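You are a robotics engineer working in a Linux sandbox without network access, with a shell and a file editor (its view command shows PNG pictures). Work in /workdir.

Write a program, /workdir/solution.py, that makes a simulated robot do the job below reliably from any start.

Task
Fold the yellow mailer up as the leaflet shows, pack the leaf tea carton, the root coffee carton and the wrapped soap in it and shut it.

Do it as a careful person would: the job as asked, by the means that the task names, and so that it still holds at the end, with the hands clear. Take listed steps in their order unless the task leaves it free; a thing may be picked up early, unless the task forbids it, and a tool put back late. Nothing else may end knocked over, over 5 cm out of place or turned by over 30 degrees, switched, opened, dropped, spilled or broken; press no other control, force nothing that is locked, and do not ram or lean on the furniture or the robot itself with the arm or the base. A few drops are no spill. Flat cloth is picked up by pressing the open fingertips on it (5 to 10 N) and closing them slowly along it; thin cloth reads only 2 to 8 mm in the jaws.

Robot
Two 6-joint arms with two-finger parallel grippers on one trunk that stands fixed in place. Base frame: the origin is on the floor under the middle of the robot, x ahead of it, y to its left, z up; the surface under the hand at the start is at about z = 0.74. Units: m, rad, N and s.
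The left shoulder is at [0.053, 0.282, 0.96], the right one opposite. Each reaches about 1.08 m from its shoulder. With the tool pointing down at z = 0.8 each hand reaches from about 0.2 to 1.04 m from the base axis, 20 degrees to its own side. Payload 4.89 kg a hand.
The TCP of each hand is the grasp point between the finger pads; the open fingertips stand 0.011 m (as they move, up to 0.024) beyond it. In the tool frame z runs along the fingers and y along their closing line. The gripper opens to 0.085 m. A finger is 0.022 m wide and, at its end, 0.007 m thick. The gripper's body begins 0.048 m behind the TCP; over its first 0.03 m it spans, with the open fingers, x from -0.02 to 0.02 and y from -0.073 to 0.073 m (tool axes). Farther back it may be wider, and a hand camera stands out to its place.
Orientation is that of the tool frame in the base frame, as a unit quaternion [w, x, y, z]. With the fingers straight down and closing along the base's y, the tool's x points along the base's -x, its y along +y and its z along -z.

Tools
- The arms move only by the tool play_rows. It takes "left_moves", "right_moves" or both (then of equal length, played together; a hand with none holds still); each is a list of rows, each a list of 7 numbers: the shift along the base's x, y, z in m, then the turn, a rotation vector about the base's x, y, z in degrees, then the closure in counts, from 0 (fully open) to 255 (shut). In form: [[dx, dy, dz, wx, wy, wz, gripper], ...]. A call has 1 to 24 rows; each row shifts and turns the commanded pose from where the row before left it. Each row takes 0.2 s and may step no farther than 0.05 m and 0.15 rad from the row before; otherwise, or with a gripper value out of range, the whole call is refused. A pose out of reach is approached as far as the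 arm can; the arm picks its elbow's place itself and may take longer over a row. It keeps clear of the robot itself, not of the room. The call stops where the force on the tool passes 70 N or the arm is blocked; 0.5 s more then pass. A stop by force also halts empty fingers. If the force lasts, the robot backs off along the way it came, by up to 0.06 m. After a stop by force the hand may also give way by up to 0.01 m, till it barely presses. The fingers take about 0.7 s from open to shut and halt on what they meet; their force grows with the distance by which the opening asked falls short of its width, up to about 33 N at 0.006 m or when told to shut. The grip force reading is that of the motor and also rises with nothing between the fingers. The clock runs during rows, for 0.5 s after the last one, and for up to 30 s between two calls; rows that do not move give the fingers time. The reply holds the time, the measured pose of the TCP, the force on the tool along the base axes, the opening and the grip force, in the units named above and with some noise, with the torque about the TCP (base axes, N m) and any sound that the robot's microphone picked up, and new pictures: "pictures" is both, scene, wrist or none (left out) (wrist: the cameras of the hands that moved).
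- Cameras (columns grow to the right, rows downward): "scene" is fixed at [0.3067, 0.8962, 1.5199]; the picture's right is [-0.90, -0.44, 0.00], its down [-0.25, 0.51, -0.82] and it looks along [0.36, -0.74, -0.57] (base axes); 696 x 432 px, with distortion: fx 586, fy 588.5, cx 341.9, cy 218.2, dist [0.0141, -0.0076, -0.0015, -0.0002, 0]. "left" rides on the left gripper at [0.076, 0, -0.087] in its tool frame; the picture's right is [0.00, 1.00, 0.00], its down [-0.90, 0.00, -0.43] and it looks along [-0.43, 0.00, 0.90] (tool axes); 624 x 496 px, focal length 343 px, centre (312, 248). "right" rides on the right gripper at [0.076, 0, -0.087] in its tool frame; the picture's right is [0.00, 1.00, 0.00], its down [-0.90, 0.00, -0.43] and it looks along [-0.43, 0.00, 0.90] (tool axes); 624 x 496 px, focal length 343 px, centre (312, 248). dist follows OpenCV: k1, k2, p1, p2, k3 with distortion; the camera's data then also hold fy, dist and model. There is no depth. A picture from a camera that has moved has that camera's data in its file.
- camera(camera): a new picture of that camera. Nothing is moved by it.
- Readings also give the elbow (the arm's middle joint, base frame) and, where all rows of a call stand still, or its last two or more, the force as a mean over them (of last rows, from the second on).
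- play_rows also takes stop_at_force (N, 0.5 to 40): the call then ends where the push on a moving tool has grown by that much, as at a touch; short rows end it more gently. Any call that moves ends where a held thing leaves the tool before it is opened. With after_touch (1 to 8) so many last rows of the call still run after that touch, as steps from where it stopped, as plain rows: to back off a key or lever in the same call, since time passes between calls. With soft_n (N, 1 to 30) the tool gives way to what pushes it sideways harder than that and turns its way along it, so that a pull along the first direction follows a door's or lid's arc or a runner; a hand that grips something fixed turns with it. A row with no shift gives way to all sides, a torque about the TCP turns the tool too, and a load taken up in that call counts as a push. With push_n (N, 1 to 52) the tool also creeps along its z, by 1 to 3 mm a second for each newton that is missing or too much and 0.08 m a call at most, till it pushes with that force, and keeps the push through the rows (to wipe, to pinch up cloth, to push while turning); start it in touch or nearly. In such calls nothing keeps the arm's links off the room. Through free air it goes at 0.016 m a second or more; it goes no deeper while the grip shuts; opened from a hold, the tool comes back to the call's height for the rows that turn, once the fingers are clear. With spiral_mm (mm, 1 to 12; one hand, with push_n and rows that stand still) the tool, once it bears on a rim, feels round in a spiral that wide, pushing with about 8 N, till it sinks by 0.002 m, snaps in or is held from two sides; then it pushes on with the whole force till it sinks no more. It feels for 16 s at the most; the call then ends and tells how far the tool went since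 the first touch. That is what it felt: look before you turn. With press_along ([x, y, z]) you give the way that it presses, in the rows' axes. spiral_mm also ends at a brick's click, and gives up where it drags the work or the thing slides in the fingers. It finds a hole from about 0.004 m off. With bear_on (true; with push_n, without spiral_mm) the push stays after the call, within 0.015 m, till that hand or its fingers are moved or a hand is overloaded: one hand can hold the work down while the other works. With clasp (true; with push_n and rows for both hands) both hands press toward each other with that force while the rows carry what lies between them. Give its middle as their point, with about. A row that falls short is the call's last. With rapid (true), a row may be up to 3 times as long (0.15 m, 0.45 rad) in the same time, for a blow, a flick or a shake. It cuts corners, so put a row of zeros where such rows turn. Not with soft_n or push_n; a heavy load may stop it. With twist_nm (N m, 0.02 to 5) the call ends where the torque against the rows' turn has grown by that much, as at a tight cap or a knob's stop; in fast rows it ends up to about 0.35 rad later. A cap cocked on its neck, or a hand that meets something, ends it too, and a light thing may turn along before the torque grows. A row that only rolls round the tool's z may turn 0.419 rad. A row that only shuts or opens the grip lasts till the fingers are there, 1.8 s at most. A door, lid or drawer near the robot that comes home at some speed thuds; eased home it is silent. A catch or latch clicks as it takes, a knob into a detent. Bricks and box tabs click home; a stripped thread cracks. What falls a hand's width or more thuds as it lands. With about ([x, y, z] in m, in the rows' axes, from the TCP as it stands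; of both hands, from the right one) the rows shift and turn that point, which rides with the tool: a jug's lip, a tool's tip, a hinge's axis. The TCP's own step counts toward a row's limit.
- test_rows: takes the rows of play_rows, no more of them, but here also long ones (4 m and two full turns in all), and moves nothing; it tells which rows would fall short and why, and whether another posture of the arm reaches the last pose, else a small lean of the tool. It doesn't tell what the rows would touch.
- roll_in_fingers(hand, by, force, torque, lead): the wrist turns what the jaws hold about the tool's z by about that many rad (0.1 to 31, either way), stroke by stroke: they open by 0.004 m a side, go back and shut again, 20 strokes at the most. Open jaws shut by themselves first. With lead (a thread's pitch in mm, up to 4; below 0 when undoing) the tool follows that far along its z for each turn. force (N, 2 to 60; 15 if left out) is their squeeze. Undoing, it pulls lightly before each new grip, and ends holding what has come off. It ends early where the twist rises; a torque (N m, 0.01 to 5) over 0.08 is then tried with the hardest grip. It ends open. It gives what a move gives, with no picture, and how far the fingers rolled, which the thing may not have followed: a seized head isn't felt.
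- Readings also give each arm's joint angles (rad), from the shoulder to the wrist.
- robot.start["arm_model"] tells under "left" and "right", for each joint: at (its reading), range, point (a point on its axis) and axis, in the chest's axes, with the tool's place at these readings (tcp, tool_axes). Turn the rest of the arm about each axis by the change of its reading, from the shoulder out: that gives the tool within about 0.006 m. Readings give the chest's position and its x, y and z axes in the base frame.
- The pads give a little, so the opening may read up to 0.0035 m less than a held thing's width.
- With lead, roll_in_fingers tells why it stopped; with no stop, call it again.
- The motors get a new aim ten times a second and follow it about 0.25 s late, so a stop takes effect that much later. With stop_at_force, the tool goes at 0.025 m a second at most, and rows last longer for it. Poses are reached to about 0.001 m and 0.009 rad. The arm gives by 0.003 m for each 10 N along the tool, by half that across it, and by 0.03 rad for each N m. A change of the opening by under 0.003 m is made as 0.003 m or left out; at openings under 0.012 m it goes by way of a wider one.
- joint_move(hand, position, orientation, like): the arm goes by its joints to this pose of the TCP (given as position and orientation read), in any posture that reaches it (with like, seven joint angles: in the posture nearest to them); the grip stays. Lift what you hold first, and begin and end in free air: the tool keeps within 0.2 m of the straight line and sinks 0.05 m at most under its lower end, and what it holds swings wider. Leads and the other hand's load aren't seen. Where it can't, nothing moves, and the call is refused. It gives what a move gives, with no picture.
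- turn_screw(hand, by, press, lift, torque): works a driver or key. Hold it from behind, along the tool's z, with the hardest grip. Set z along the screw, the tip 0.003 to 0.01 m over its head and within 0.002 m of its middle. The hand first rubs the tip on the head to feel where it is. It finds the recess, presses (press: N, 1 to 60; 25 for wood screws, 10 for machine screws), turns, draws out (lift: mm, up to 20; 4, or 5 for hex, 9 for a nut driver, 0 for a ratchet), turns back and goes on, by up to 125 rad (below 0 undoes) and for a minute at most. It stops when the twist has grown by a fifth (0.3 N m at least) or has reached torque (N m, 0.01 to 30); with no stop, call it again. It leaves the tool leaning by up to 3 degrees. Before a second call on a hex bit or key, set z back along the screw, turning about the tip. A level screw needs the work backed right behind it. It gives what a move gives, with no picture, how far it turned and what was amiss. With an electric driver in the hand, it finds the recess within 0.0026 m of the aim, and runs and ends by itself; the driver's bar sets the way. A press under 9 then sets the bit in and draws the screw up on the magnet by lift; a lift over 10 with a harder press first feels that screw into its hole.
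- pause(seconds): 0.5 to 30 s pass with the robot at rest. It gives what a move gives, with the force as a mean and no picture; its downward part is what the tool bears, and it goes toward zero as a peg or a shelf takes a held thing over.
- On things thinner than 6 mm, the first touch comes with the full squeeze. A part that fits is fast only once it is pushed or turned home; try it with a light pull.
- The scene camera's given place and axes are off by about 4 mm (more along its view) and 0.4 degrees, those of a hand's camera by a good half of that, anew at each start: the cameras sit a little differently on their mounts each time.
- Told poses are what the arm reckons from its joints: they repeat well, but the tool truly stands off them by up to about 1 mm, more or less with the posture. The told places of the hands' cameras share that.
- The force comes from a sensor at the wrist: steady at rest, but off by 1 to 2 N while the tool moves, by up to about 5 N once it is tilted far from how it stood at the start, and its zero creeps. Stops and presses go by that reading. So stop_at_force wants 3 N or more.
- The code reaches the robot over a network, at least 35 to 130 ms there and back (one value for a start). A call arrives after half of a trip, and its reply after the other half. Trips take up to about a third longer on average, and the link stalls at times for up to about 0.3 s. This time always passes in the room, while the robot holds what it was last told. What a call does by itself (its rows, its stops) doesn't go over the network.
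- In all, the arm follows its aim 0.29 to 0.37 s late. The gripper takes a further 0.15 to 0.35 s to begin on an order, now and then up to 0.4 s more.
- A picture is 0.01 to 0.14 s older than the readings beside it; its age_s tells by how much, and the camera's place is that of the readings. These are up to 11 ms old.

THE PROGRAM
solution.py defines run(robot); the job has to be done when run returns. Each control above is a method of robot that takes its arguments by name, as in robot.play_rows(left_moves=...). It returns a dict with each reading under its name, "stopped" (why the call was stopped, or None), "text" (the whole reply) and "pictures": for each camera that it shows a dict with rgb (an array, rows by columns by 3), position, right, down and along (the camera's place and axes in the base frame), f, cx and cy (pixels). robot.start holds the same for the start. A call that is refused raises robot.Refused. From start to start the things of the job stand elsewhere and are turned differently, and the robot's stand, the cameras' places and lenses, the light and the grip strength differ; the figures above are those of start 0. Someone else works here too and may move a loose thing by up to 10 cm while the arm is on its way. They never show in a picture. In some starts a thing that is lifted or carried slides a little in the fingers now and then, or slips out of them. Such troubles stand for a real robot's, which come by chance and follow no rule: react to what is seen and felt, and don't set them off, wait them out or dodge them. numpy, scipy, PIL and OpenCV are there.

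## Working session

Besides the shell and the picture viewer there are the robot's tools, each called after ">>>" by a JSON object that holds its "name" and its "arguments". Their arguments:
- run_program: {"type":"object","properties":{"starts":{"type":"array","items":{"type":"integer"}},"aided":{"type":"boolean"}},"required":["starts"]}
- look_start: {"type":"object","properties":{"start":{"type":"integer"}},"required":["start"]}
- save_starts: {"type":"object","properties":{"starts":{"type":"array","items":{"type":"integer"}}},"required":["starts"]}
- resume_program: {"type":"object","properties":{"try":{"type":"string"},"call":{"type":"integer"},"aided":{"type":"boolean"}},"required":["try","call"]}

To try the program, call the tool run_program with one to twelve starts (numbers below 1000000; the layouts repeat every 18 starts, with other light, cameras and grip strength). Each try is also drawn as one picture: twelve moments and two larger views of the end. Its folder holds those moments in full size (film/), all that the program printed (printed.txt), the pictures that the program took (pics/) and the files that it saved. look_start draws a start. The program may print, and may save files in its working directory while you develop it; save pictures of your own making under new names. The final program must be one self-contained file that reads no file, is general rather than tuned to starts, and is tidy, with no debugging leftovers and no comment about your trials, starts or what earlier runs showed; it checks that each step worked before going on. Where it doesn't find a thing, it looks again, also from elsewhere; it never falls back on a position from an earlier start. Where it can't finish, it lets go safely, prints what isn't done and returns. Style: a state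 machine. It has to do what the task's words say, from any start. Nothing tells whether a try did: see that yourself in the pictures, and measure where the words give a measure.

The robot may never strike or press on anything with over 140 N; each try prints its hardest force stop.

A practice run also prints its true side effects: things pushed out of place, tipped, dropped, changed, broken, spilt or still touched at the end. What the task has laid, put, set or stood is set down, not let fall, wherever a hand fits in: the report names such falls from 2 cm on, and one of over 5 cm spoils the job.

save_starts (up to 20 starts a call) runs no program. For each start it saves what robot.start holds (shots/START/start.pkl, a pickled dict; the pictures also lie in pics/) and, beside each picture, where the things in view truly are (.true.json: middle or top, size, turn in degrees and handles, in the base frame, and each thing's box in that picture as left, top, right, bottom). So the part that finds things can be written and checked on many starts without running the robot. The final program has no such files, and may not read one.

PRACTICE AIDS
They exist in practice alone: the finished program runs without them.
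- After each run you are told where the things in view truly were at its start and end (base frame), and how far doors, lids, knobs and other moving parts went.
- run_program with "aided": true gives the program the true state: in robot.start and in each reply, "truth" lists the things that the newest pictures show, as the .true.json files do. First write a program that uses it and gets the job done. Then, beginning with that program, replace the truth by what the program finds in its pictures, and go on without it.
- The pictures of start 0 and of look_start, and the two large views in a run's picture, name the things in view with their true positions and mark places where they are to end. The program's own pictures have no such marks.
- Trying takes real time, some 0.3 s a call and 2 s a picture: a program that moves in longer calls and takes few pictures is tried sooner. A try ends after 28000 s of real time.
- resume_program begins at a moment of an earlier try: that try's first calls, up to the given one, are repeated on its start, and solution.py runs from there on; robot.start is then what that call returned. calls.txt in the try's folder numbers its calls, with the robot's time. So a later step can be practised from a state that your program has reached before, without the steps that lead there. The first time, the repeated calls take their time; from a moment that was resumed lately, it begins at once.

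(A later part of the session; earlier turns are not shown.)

```bash
cd /workdir && cat src/a_model.py src/b_vision.py
```

```text
"""Fold the yellow mailer, pack tea, coffee and soap in it and shut it.

Lengths are in mm and angles in degrees. The table frame is the base frame raised to the table top.
The mailer's frame lies under the middle of its base, with x toward the lid and y to the left.
"""
import re
from enum import Enum
from functools import cached_property
from typing import NamedTuple

import cv2
import numpy as np
from scipy import ndimage
from scipy.spatial.transform import Rotation

TABLE_TOP = np.array([0.0, 0.0, 740.0])
HANDS = ("left", "right")
CAMERAS = ("scene", "left", "right")
SIDE = {"left": 1, "right": -1}
OTHER = {"left": "right", "right": "left"}


class StepFailed(Exception):
    """A step did not have the effect that it should have."""


# ---------------------------------------------------------------- geometry

def vec(*values):
    return np.array(values, float)


def sin(angle):
    return np.sin(np.radians(angle))


def cos(angle):
    return np.cos(np.radians(angle))


def wrap(angle, period=360):
    return (angle + period / 2) % period - period / 2


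def turn(x=0.0, y=0.0, z=0.0):
    """Rotation matrix of a rotation vector."""
    return cv2.Rodrigues(np.radians(vec(x, y, z)))[0]


def placed(points, place):
    """Points of a thing's own frame in the table frame; place is its (x, y, yaw)."""
    return points @ turn(z=place[2]).T + vec(place[0], place[1], 0)


def seen_from(points, place):
    """Points of the table frame in the frame of a thing at place."""
    return (points - vec(place[0], place[1], 0)) @ turn(z=place[2])


def outline(corners, spacing=5.0):
    """Evenly spaced points round a polygon."""
    corners = np.array(corners, float)
    return np.vstack([np.linspace(a, b, int(np.linalg.norm(b - a) / spacing) + 1, endpoint=False)
                      for a, b in zip(corners, np.roll(corners, -1, axis=0))])


# ---------------------------------------------------------------- the things

CARD = 3.0          # thickness of the card
HALF_DEPTH = 54.0   # base middle to the creases of the front and back wall
HALF_WIDTH = 98.3   # base middle to the creases of the side walls
HEIGHT = 62.5       # table to the lid's crease, once the back wall stands
LID = 104.0         # lid's crease to the flap's crease
LID_HALF = 87.3     # lid's middle to the wings' creases


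class Panel(NamedTuple):
    parent: str
    crease: np.ndarray   # a point on the crease, on the flat blank
    axis: np.ndarray     # positive angles about it fold the panel up
    points: np.ndarray   # outline on the flat blank


def cut_blank():
    """The panels of the blank, parents first."""
    panels = {}

    def add(name, parent, crease, corners):
        points = outline([(x, y, CARD / 2) for x, y in corners])
        panels[name] = Panel(parent, vec(*crease, CARD / 2), np.sign(vec(crease[1], -crease[0], 0)), points)

    def both_halves(corners):
        return corners + [(x, -y) for x, y in reversed(corners)]

    add("base", "", (0, 0), both_halves([(-54, 98.3), (54, 98.3)]))
    add("front wall", "base", (-54, 0), both_halves([(-54, 95), (-115, 95), (-115, 11), (-106, 6)]))
    add("back wall", "base", (54, 0), both_halves([(54, 95), (115, 95)]))
    add("lid", "back wall", (115, 0), both_halves([(115, 87.3), (219, 87.3)]))
    add("flap", "lid", (219, 0), both_halves([(219, 82.5), (255, 82.5), (266.5, 78), (272, 71), (274.5, 62)]))
    for hand, s in SIDE.items():
        def sided(corners, end=1):
            return [(end * x, s * y) for x, y in corners]

        ear = [(57, 95), (57, 145), (97, 145), (111, 120), (112, 95)]
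        add(f"{hand} front ear", "front wall", (0, s * 95), sided(ear, -1))
        add(f"{hand} back ear", "back wall", (0, s * 95), sided(ear))
        add(f"{hand} wing", "lid", (0, s * 87.3),
            sided([(117, 87.3), (122, 104), (133, 118), (148, 131), (162, 139), (195, 139), (213, 87.3)]))
        add(f"{hand} outer wall", "base", (0, s * 98.3), sided([(-55, 98.3), (-55, 159.7), (55, 159.7), (55, 98.3)]))
        add(f"{hand} wall top", f"{hand} outer wall", (0, s * 159.7),
            sided([(-51, 159.7), (-51, 165.8), (51, 165.8), (51, 159.7)]))
        add(f"{hand} inner wall", f"{hand} wall top", (0, s * 165.8),
            sided([(-50.5, 165.8), (-48.5, 226), (48.5, 226), (50.5, 165.8)]))
    return panels


PANELS = cut_blank()


def mailer_faces(place, folds):
    """Outlines of all panels in the table frame; folds maps panel names to crease angles."""
    frames = {"": (turn(z=place[2]), vec(place[0], place[1], 0))}
    faces = []
    for name, panel in PANELS.items():
        axes, origin = frames[panel.parent]
        fold = turn(*panel.axis * folds.get(name, 0))
        axes, origin = frames[name] = axes @ fold, origin + axes @ (panel.crease - fold @ panel.crease)
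        faces.append(panel.points @ axes.T + origin)
    return faces


class Good(NamedTuple):
    name: str
    colour: str
    length: float
    width: float
    height: float
    slot: int   # its place in the mailer: 1 left, -1 right, 0 in the middle

    def faces(self, place, floor):
        """Outlines of its top and, where their colour stands out, its sides."""
        top = vec(*[(x * self.length / 2, y * self.width / 2, floor + self.height)
                    for x, y in ((1, 1), (1, -1), (-1, -1), (-1, 1))])
        drop = vec(0, 0, self.height)
        sides = [] if self.colour == "cream" else [[a, b, b - drop, a - drop] for a, b in zip(top, np.roll(top, 1, 0))]
        return [placed(outline(corners, 3), place) for corners in [top, *sides]]


GOODS = (Good("leaf tea carton", "green", 75, 42, 20, 1),
         Good("root coffee carton", "brown", 75, 42, 20, -1),
         Good("wrapped soap", "cream", 62, 40, 18, 0))


# ---------------------------------------------------------------- seeing

class View:
    """A picture and the camera that took it."""

    def __init__(self, camera, picture, mount, table_rgb=None):
        self.camera = camera
        self.picture = picture
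        self.mount = mount      # the camera's shift and turn on its mount, in its own axes
        self.table_rgb = table_rgb
        self.rgb = cv2.GaussianBlur(np.asarray(picture["rgb"], np.float32), (0, 0), 0.7)

    def project(self, points, mount=None):
        """Pixels of table-frame points."""
        picture, mount = self.picture, self.mount if mount is None else mount
        axes = np.array([picture["right"], picture["down"], picture["along"]])
        position = 1000 * np.array(picture["position"]) - TABLE_TOP
        local = ((points - position) @ axes.T - mount[:3]) @ turn(*mount[3:])
        x, y = (np.clip(local[..., i] / np.maximum(local[..., 2], 1), -20, 20) for i in (0, 1))
        k1, k2, p1, p2, k3 = picture.get("dist", np.zeros(5))
        r2 = np.minimum(x * x + y * y, 1.5)
        radial = 1 + r2 * (k1 + r2 * (k2 + r2 * k3))
        x, y = (x * radial + 2 * p1 * x * y + p2 * (r2 + 2 * x * x),
                y * radial + 2 * p2 * x * y + p1 * (r2 + 2 * y * y))
        return np.stack([picture["f"] * x + picture["cx"], picture.get("fy", picture["f"]) * y + picture["cy"]], -1)

    def sample(self, image, points, outside=np.nan):
        """Values of an image of this view at a 2-D array of table-frame points."""
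        pixels = self.project(points).astype(np.float32)
        return cv2.remap(image.astype(np.float32), pixels, None, cv2.INTER_LINEAR, borderValue=(outside,) * 3)

    def cover(self, faces):
        """Mask of the pixels that the faces cover."""
        mask = np.zeros(self.rgb.shape[:2], np.uint8)
        for face in faces:
            cv2.fillPoly(mask, [np.round(16 * self.project(face)).astype(np.int32)], 1, shift=4)
        return mask

    def on_silhouette(self, faces):
        """Which of the faces' points lie on their silhouette and in the picture."""
        cover = cv2.morphologyEx(self.cover(faces), cv2.MORPH_CLOSE, np.ones((7, 7), np.uint8))
        core = cv2.erode(cover, np.ones((5, 5), np.uint8))
        return self.sample(core, np.vstack(faces)[None], outside=1)[0] < 0.5

    @cached_property
    def yellow(self):
        r, g, b = cv2.split(self.rgb)
        return (np.minimum(r, g) - b > 0.29 * np.maximum(r, g) + 2) & (g < 1.08 * r)

    def coloured(self, colour):
        """Mask of a colour, judged against the grey of the table."""
        r, g, b = cv2.split(self.rgb / self.table_rgb)
        if colour == "green":
            return (g > 1.13 * r + 0.02) & (g > 1.2 * b)
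        if colour == "brown":
            return (r > 1.18 * g + 0.02) & (r - g > 0.8 * (g - b))
        if colour == "cream":
            return (g > 1.25) & (r > 1.06 * b) & (r > 0.95 * g) & (r < 1.2 * g) & ~self.yellow
        return (np.maximum(r, b) < 1.15 * g) & (np.minimum(r, b) > 0.85 * g) & (g < 1.35)


def edge_distance(mask):
    """Signed distance in pixels from the mask's edge, positive outside."""
    inside, outside = (cv2.distanceTransform(m.astype(np.uint8), cv2.DIST_L2, 5) for m in (mask, ~mask))
    return cv2.GaussianBlur(np.where(mask, 0.5 - inside, outside - 0.5), (0, 0), 1.0)


def grid(xs, ys, z):
    return np.stack(np.meshgrid(xs, ys, [z], indexing="ij"), -1)[:, :, 0]


class Fit(NamedTuple):
    values: np.ndarray
    doubt: np.ndarray   # standard deviation of each value
    share: float        # part of the silhouette that lies on edges of the masks


def fit_silhouette(views, masks, faces_of, start, spread, mount_of=lambda view, values: None):
    """Adjust values, from start, till the silhouette of faces_of(values) lies on the edges of the masks.

    Hidden parts of the silhouette are outliers and drop out as the tolerance narrows. The masks may be
    a little fat or thin; that is fitted too.
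    """
    fields = [edge_distance(mask) for mask in masks]
    start, spread = np.append(start, 0.0), np.append(spread, 0.3)
    values = start.copy()

    def misses(trial, chosen):
        points = np.vstack(faces_of(trial[:-1]))
        return trial[-1] + np.concatenate([
            ndimage.map_coordinates(field, view.project(points[keep], mount_of(view, trial)).T[::-1],
                                    order=1, mode="nearest")
            for view, field, keep in zip(views, fields, chosen)])

    for tolerance in (16, 12, 8, 6, 4, 3, 2.5, 2.5):
        faces = faces_of(values[:-1])
        chosen = [view.on_silhouette(faces) for view in views]
        for _ in range(2):
            miss = misses(values, chosen)
            slopes = np.array([misses(values + nudge, chosen) - miss for nudge in 0.1 * np.eye(len(values))]) / 0.1
            weighted = slopes * np.maximum(1 - (miss / tolerance) ** 2, 0) ** 2 * (2.5 / tolerance) ** 2
            covariance = np.linalg.inv(weighted @ slopes.T + np.diag(spread ** -2))
            values = values - covariance @ (weighted @ miss + (values - start) / spread ** 2)
    share = np.sum(np.abs(miss) < 2) / max(len(miss), 1)
    return Fit(values[:-1], np.sqrt(np.diag(covariance))[:-1], share)


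def search_mailer(views, folds, xs, ys, yaws):
    """The place on this lattice at which most of the mailer is seen as yellow."""
    faces = mailer_faces(vec(0, 0, 0), folds)
    points = np.vstack([face.mean(0) + 0.85 * (face[::8] - face.mean(0)) for face in faces])
    spots = grid(xs, ys, 0).reshape(-1, 1, 3)
    scores = np.array([sum(view.sample(view.yellow, spots + points @ turn(z=yaw).T, 0).mean(1) for view in views)
                       for yaw in yaws])
    best_yaw, best_spot = np.unravel_index(scores.argmax(), scores.shape)
    return vec(*spots[best_spot, 0, :2], yaws[best_yaw])


def fit_mailer(views, place, folds, loose=()):
    """Fit the mailer's place, followed by the angles of the loose creases."""
    def faces_of(values):
        return mailer_faces(values[:3], {**folds, **dict(zip(loose, values[3:]))})

    return fit_silhouette(views, [view.yellow for view in views], faces_of,
                          [*place, *(folds.get(name, 0) for name in loose)], [30, 30, 15] + [15] * len(loose))


def calibrate(views, place):
    """Fit the flat blank's place, followed by how each camera sits on its mount."""
    def mount_of(view, values):
        return values[3:-1].reshape(-1, 6)[CAMERAS.index(view.camera)]

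    return fit_silhouette(views, [view.yellow for view in views], lambda values: mailer_faces(values, {}),
                          [*place] + [0] * 6 * len(CAMERAS), [30, 30, 15] + [3, 3, 5, 0.3, 0.3, 0.3] * len(CAMERAS),
                          mount_of)


def measure_fold(views, place, folds, name):
    """The angle of one crease that explains the yellow in the views best; the nearest to folds on a tie."""
    def score(angle):
        faces = mailer_faces(place, {**folds, name: angle})
        agreement = sum(np.sum(view.yellow[view.cover(faces) > 0] - 0.35) for view in views)
        return agreement - 2 * abs(angle - folds.get(name, 0))

    rough = max(range(-30, 131, 10), key=score)
    return max(range(rough - 8, rough + 9, 2), key=score)


def spot_good(view, good, middle, span, floor):
    """Best match of a good's top in a square of the table: (score, place)."""
    cell = 2.0
    xs, ys = (centre + np.arange(-span - 60, span + 60, cell) for centre in middle[:2])
    plane = grid(xs, ys, floor + good.height)
    body, yellow, table = (view.sample(mask, plane, 0)
                           for mask in (view.coloured(good.colour), view.yellow, view.coloured("grey")))
    window = np.arange(-56, 57, cell)
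    best = (-np.inf, None)
    for yaw in range(-180, 180, 10):
        x, y, _ = np.moveaxis(seen_from(grid(window, window, 0), (0, 0, yaw)), -1, 0)
        beyond = np.maximum(np.abs(x) - good.length / 2, np.abs(y) - good.width / 2)
        from_flower = np.hypot(x + 0.3 * good.length, y)
        flower, face, ring = (mask.astype(np.float32) / mask.sum() for mask in (
            from_flower < 8, (beyond < 0) & (from_flower > 13), (beyond > 2) & (beyond < 14)))
        score = (cv2.filter2D(body, -1, face - 0.7 * ring) + cv2.filter2D(table, -1, 0.3 * ring)
                 + cv2.filter2D(yellow, -1, 0.4 * flower - face + 0.3 * ring))
        i, j = np.unravel_index(score.argmax(), score.shape)
        if score[i, j] > best[0]:
            best = score[i, j], vec(xs[i], ys[j], yaw)
    return best


def find_good(views, good, middle, span, floor=0.0):
    """The place of a good within span of middle, or None."""
    score, place, view = max(((*spot_good(view, good, middle, span, floor), view) for view in views),
                             key=lambda match: match[0])
    if score < 1.2:
        return None
    top = good.faces(place, floor)[0]
    printed = view.cover([top.mean(0) + 0.85 * (top - top.mean(0))]) > 0
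    mask = view.coloured(good.colour) | printed | (view.yellow & (view.cover([top]) > 0))
    mask = cv2.morphologyEx(mask.astype(np.uint8), cv2.MORPH_CLOSE, np.ones((5, 5), np.uint8)) > 0
    return fit_silhouette([view], [mask], lambda values: good.faces(values, floor), place, [5, 5, 10]).values


class Eyes:
    """The cameras, with what has been learnt of their mounts and of the table's colour in them."""

    def __init__(self, robot):
        self.robot = robot
        self.mounts = {camera: np.zeros(6) for camera in CAMERAS}
        self.table_rgb = {camera: np.ones(3, np.float32) for camera in CAMERAS}

    def look(self, *cameras):
        return [View(camera, self.robot.camera(camera=camera)["pictures"][camera],
                     self.mounts[camera], self.table_rgb[camera]) for camera in cameras or CAMERAS]

    def learn(self, views, place):
        """Calibrate on views of the flat blank, those views included; returns the blank's place."""
        fit = calibrate(views, place)
        if fit.share < 0.6:
            raise StepFailed("the views of the blank do not agree")
        around = placed(grid(np.arange(0, 200, 5), np.arange(-300, 301, 5), 0), (*fit.values[:2], 0))
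        for camera, mount in zip(CAMERAS, fit.values[3:].reshape(-1, 6)):
            self.mounts[camera][:] = mount
            colours = np.vstack([view.sample(view.rgb, around)[view.sample(view.yellow, around) == 0]
                                 for view in views if view.camera == camera])
            if len(colours):
                self.table_rgb[camera][:] = np.median(colours, axis=0)
        return fit.values[:3]
```

```bash
cd /workdir && cat src/c_hands.py src/d_strokes.py
```

```text
# ---------------------------------------------------------------- moving

DOWN = np.diag([-1.0, 1.0, -1.0])
PAD_HALF = 11.0     # half the width of a finger
PAD_END = 4.7       # thickness of a finger at its very end


def leaning(forward):
    """Fingers down, jaws across the mailer, the hand leaning back toward the robot."""
    return turn(y=-forward) @ DOWN


def splayed(s, outward, forward):
    """Like leaning, with the hand also leaning out to side s."""
    return turn(y=-forward) @ turn(x=-s * outward) @ DOWN


def sideways(s, dip):
    """Fingers pointing in from side s and dipping below level, jaws along the mailer's x."""
    return turn(x=-s * (90 - dip)) @ turn(z=90 * s) @ DOWN


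def tip_reach(width):
    """How far the fingertips stand beyond the TCP at this opening."""
    return 10.8 + 0.945 * (np.sqrt(57 ** 2 - (width / 2 - 5.2) ** 2) - 43.1)


class Pose(NamedTuple):
    tip: np.ndarray     # midway between the ends of the fingers
    axes: np.ndarray
    width: float

    @property
    def tcp(self):
        return self.tip - self.axes[:, 2] * tip_reach(self.width)

    def shifted(self, x=0.0, y=0.0, z=0.0):
        return self._replace(tip=self.tip + vec(x, y, z))

    def opened(self, width):
        return self._replace(width=width)

    def placed(self, place):
        return Pose(placed(self.tip, place), turn(z=place[2]) @ self.axes, self.width)

    def seen_from(self, place):
        return Pose(seen_from(self.tip, place), turn(z=-place[2]) @ self.axes, self.width)

    def turn_to(self, goal):
        return Rotation.from_matrix(goal.axes @ self.axes.T).as_rotvec(degrees=True)

    def toward(self, goal, part):
        return Pose(self.tip + part * (goal.tip - self.tip), turn(*part * self.turn_to(goal)) @ self.axes,
                    self.width + part * (goal.width - self.width))

    def row_to(self, goal):
        closure = int(np.clip(round(255 * (1 - goal.width / 85.3)), 0, 255))
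        return ((goal.tcp - self.tcp) / 1000).tolist() + self.turn_to(goal).tolist() + [closure]


class Hands:
    """Moves the fingertips along paths of poses. Paths are given in the frame of the place `frame`."""

    ROWS_A_CALL = 24

    def __init__(self, robot):
        self.robot = robot
        self.reply = robot.start
        self.frame = vec(0, 0, 0)
        self.aim = {hand: self._measured(hand) for hand in HANDS}
        self.clicks = 0

    def width(self, hand):
        return 1000 * self.reply[f"{hand}_width"]

    def force(self, hand):
        return np.array(self.reply[f"{hand}_force"]) @ turn(z=self.frame[2])

    def pose(self, hand):
        """Where the hand was last sent."""
        return self.aim[hand].seen_from(self.frame)

    def tip(self, hand):
        """Where the fingertips are."""
        return self._measured(hand).seen_from(self.frame).tip

    def pause(self, seconds):
        self._note(self.robot.pause(seconds=seconds))

    def reaches(self, hand, *path):
        poses = [self.aim[hand]] + [pose.placed(self.frame) for pose in path]
        rows = [a.row_to(b) for a, b in zip(poses, poses[1:])]
        return "fall short" not in self.robot.test_rows(**{f"{hand}_moves": rows})["text"]

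    def move(self, hand, *path, **options):
        return self.move_both({hand: path}, **options)

    def move_both(self, paths, step=45.0, swing=8.0, touch=None):
        """Follow the paths, at most step mm and swing degrees a row.

        With touch, the move ends where the push on the tool grows by that many N; tells whether it did.
        """
        legs = max(len(path) for path in paths.values())
        goals = [{**self.aim, **{hand: path[min(leg, len(path) - 1)].placed(self.frame)
                                 for hand, path in paths.items()}} for leg in range(legs)]
        moving, options = list(paths), {"stop_at_force": touch} if touch else {}
        todo = self._divide(goals, step, swing)
        while todo:
            batch = todo[:self.ROWS_A_CALL]
            rows = {f"{hand}_moves": [a[hand].row_to(b[hand]) for a, b in zip([self.aim] + batch, batch)]
                    for hand in moving}
            self._note(self.robot.play_rows(**rows, **options))
            stopped, text = self.reply["stopped"], self.reply["text"]
            if not stopped and "out of reach" not in text:
                self.aim, todo = batch[-1], todo[len(batch):]
                continue
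            self.aim = {hand: self._measured(hand) for hand in HANDS}
            if "left the tool" in text:
                row = re.search(r"stopped in row (\d+)", text)
                moving, todo = HANDS, self._divide(todo[(int(row[1]) if row else len(batch)) - 1:], step, swing)
            elif touch and stopped and "blocked" not in text:
                return True
            else:
                raise StepFailed(f"the arm could not finish its move ({stopped or 'out of reach'})")
        return False

    def _divide(self, goals, step, swing):
        """The aims of both hands after each row on the way through the goals."""
        aims = []
        for here, there in zip([self.aim] + goals, goals):
            count = 1
            for hand in HANDS:
                a, b = here[hand], there[hand]
                way, angle = np.linalg.norm(b.tip - a.tip), np.linalg.norm(a.turn_to(b))
                tcp_way = way + 0.45 * angle + 0.4 * abs(b.width - a.width)
                count = max(count, int(np.ceil(max(way / step, angle / swing, tcp_way / 48) - 1e-6)))
            aims += [{hand: here[hand].toward(there[hand], (i + 1) / count) for hand in HANDS} for i in range(count)]
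        return aims

    def _measured(self, hand):
        axes = Rotation.from_quat(np.roll(self.reply[f"{hand}_orientation"], -1)).as_matrix()
        tcp = 1000 * np.array(self.reply[f"{hand}_position"]) - TABLE_TOP
        width = self.width(hand) if self.width(hand) > 4 else 0.0
        return Pose(tcp + axes[:, 2] * tip_reach(width), axes, width)

    def _note(self, reply):
        self.reply = reply
        self.clicks += sum(line.count("click") for line in reply["text"].splitlines() if line.startswith("heard"))


# ---------------------------------------------------------------- strokes
# Poses in the mailer's frame. s is the side of the hand (1 left, -1 right) and u a distance toward that side.
# The pads grip the card too well to slide on it, so each stroke follows the arc of the panel that it folds.

def lookout(s):
    """From here the hand's camera sees the whole mailer."""
    return Pose(vec(0, s * 230, 160), sideways(s, 20), 85)


def stand_by(s, axes, width):
    """Room to turn the hand, beside the mailer."""
    return Pose(vec(-40, s * 220, 150), axes, width)


def on_base(x, y, axes, width):
    """Fingertips just touching the card where it lies on the table."""
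    return Pose(vec(x, y, CARD + PAD_HALF * abs(axes[2, 0]) + (width / 2 + PAD_END) * abs(axes[2, 1])), axes, width)


def on_side_wall(s, u):
    """Both fingertips just touching the top of a rolled side wall."""
    return Pose(vec(-12, s * (u - PAD_HALF * sin(18)), 65 + PAD_HALF * cos(18)), sideways(s, 18), 60)


def behind_wall(end, angle, radius, y, axes):
    """Shut fingertips on the outer face of the back (end 1) or front (end -1) wall, folded by angle."""
    along, inward = vec(end * cos(angle), 0, sin(angle)), vec(-end * sin(angle), 0, cos(angle))
    stand_off = CARD / 2 + PAD_HALF * abs(axes[:, 0] @ inward) + PAD_END * abs(axes[:, 1] @ inward)
    return Pose(vec(end * HALF_DEPTH, y, CARD / 2) + radius * along - stand_off * inward, axes, 0)


def behind_wing_root(s, angle):
    """Shut fingers as a rod behind the flat lid and back wall, folded by angle."""
    return Pose(vec(HALF_DEPTH + 122 * cos(angle), s * 104, 122 * sin(angle)), sideways(s, 25), 0)


def ear_strokes(s, end):
    """The way in that sweeps an ear round against its wall, and the way out."""
    def at(inside, u, z, axes=splayed(s, 52, 8)):
        return Pose(vec(end * (HALF_DEPTH - inside), s * u, z), axes, 0)

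    steep = splayed(s, 48, 14 if end > 0 else 0)
    return ([at(-50, 175, 35), at(-50, 125, 25), at(-10, 128, 25), at(14, 128, 25), at(30, 112, 25), at(34, 97, 27),
             at(36, 82, 30, steep), at(18, 66, 32, steep)], [at(33, 82, 30, steep), at(30, 175, 35)])


def upright_stroke(s, end):
    """Pushes a front or back wall that has leant out upright again."""
    front = [(-100, 150, 50), (-100, 75, 50), (-66, 75, 50), (-66, 75, 50), (-90, 75, 50), (-90, 175, 50)]
    back = [(135, 175, 110), (135, 122, 110), (62, 122, 122), (62, 122, 122), (85, 122, 122), (85, 180, 110)]
    return [Pose(vec(x, s * u, z), splayed(s, 52, 8), 0) for x, u, z in (back if end > 0 else front)]


def inner_pad(s, x, u, z, outward, forward, width):
    """The pose that has the end of the inner finger's pad at x, u, z."""
    return Pose(vec(x, s * (u + width / 2 * cos(outward)), z - width / 2 * sin(outward)),
                splayed(s, outward, forward), width)


def raise_side_stroke(s):
    """Reaches under the overhanging side panel and stands it up."""
    def under(angle, x, gap, outward, forward, width=0):
        u, z = HALF_WIDTH + 104 * cos(angle) + gap * sin(angle), CARD / 2 + 104 * sin(angle) - gap * cos(angle)
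        return inner_pad(s, x, u, z, outward, forward, width)

    return ([Pose(vec(-90, s * 200, 70), leaning(45), 0), under(0, -80, 42, 0, 45), under(0, -38, 42, 0, 45)]
            + [under(angle, -38, 28 - 0.3 * angle, 0.9 * angle, 45) for angle in range(0, 61, 6)]
            + [under(65, -25, 7, 50, 30), under(70, 0, 6, 45, 8), under(70, 0, 6, 45, 8, 30)]
            + [under(angle, 0, 6, 80 - angle / 2, 8, 60) for angle in range(70, 91, 5)])


def roll_side_stroke(s):
    """Rolls the inner wall over the ears, the jaws coming down astride the side wall."""
    def over(angle):
        radius = np.interp(angle, [0, 90, 150], [41, 42, 53])
        gap = np.interp(angle, [0, 60], [6, CARD / 2])
        u = np.interp(angle, [90, 180], [HALF_WIDTH, 92.2]) - radius * sin(angle) + gap * cos(angle)
        return inner_pad(s, 0, u, 63 + radius * cos(angle) + gap * sin(angle), max(0, 35 - 0.27 * angle), 8,
                         60 if angle < 105 else min(60, 102 - u))

    return [over(angle) for angle in (*range(10, 121, 10), *range(125, 161, 5))]


def on_wing(s, angle):
    """The near finger on the outside of a wing folded by angle; toward 160 the far one backs the lid."""
    corner, radius = (vec(-13, 6), 47) if angle < 54 else (vec(-PAD_END, 0), 36.8) if angle < 90 else (vec(0, 0), 32.1)
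    x = HALF_DEPTH - radius * sin(angle) + CARD / 2 * cos(angle) - corner[0]
    u = LID_HALF + radius * cos(angle) + CARD / 2 * sin(angle) - corner[1] + PAD_HALF * sin(15)
    width = np.interp(angle, [110, 160], [42, HALF_DEPTH + CARD / 2 - x])
    return Pose(vec(x + width / 2, s * u, 118), sideways(s, 15), width)


def on_flap(s, angle, radius, width):
    """Jaws round the flap of the upright lid, folded by angle."""
    return Pose(vec(HALF_DEPTH - radius * sin(angle), s * 30, HEIGHT + LID + radius * cos(angle)),
                turn(y=-angle) @ sideways(s, 80), width)


def astride_flap(s, rise):
    """One finger on the lid, raised by rise, and one on the flap, which is bent in further as the lid sinks."""
    bend = np.interp(rise, [42, 55, 72, 85, 90], [115, 100, 74, 58, 46])
    slope, lean = bend - rise, max(0, bend / 2 - rise)
    crease = vec(HALF_DEPTH - LID * cos(rise), s * 10, HEIGHT + LID * sin(rise))
    corner, radius = (vec(-13, 0, 6), 45) if slope < -36 else (vec(-PAD_END, 0, 0), 34.7) if slope < 0 else (0, 30)
    pad = crease - radius * vec(cos(slope), 0, sin(slope)) + CARD / 2 * vec(-sin(slope), 0, cos(slope)) - corner
    jaw_line, lid_normal = vec(cos(lean), 0, sin(lean)), vec(sin(rise), 0, cos(rise))
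    width = max(34, (CARD / 2 + (crease - pad) @ lid_normal) / (jaw_line @ lid_normal))
    return Pose(pad + jaw_line * width / 2, turn(y=-lean) @ sideways(s, 90), width)


def on_lid(s, rise, lean=0, width=60):
    """The far finger alone on the lid, raised by rise."""
    pad = vec(HALF_DEPTH, s * 10, HEIGHT) + turn(y=rise) @ vec(-74, 0, CARD / 2)
    return Pose(pad - width / 2 * vec(cos(lean), 0, sin(lean)), turn(y=-lean) @ sideways(s, 90), width)
```

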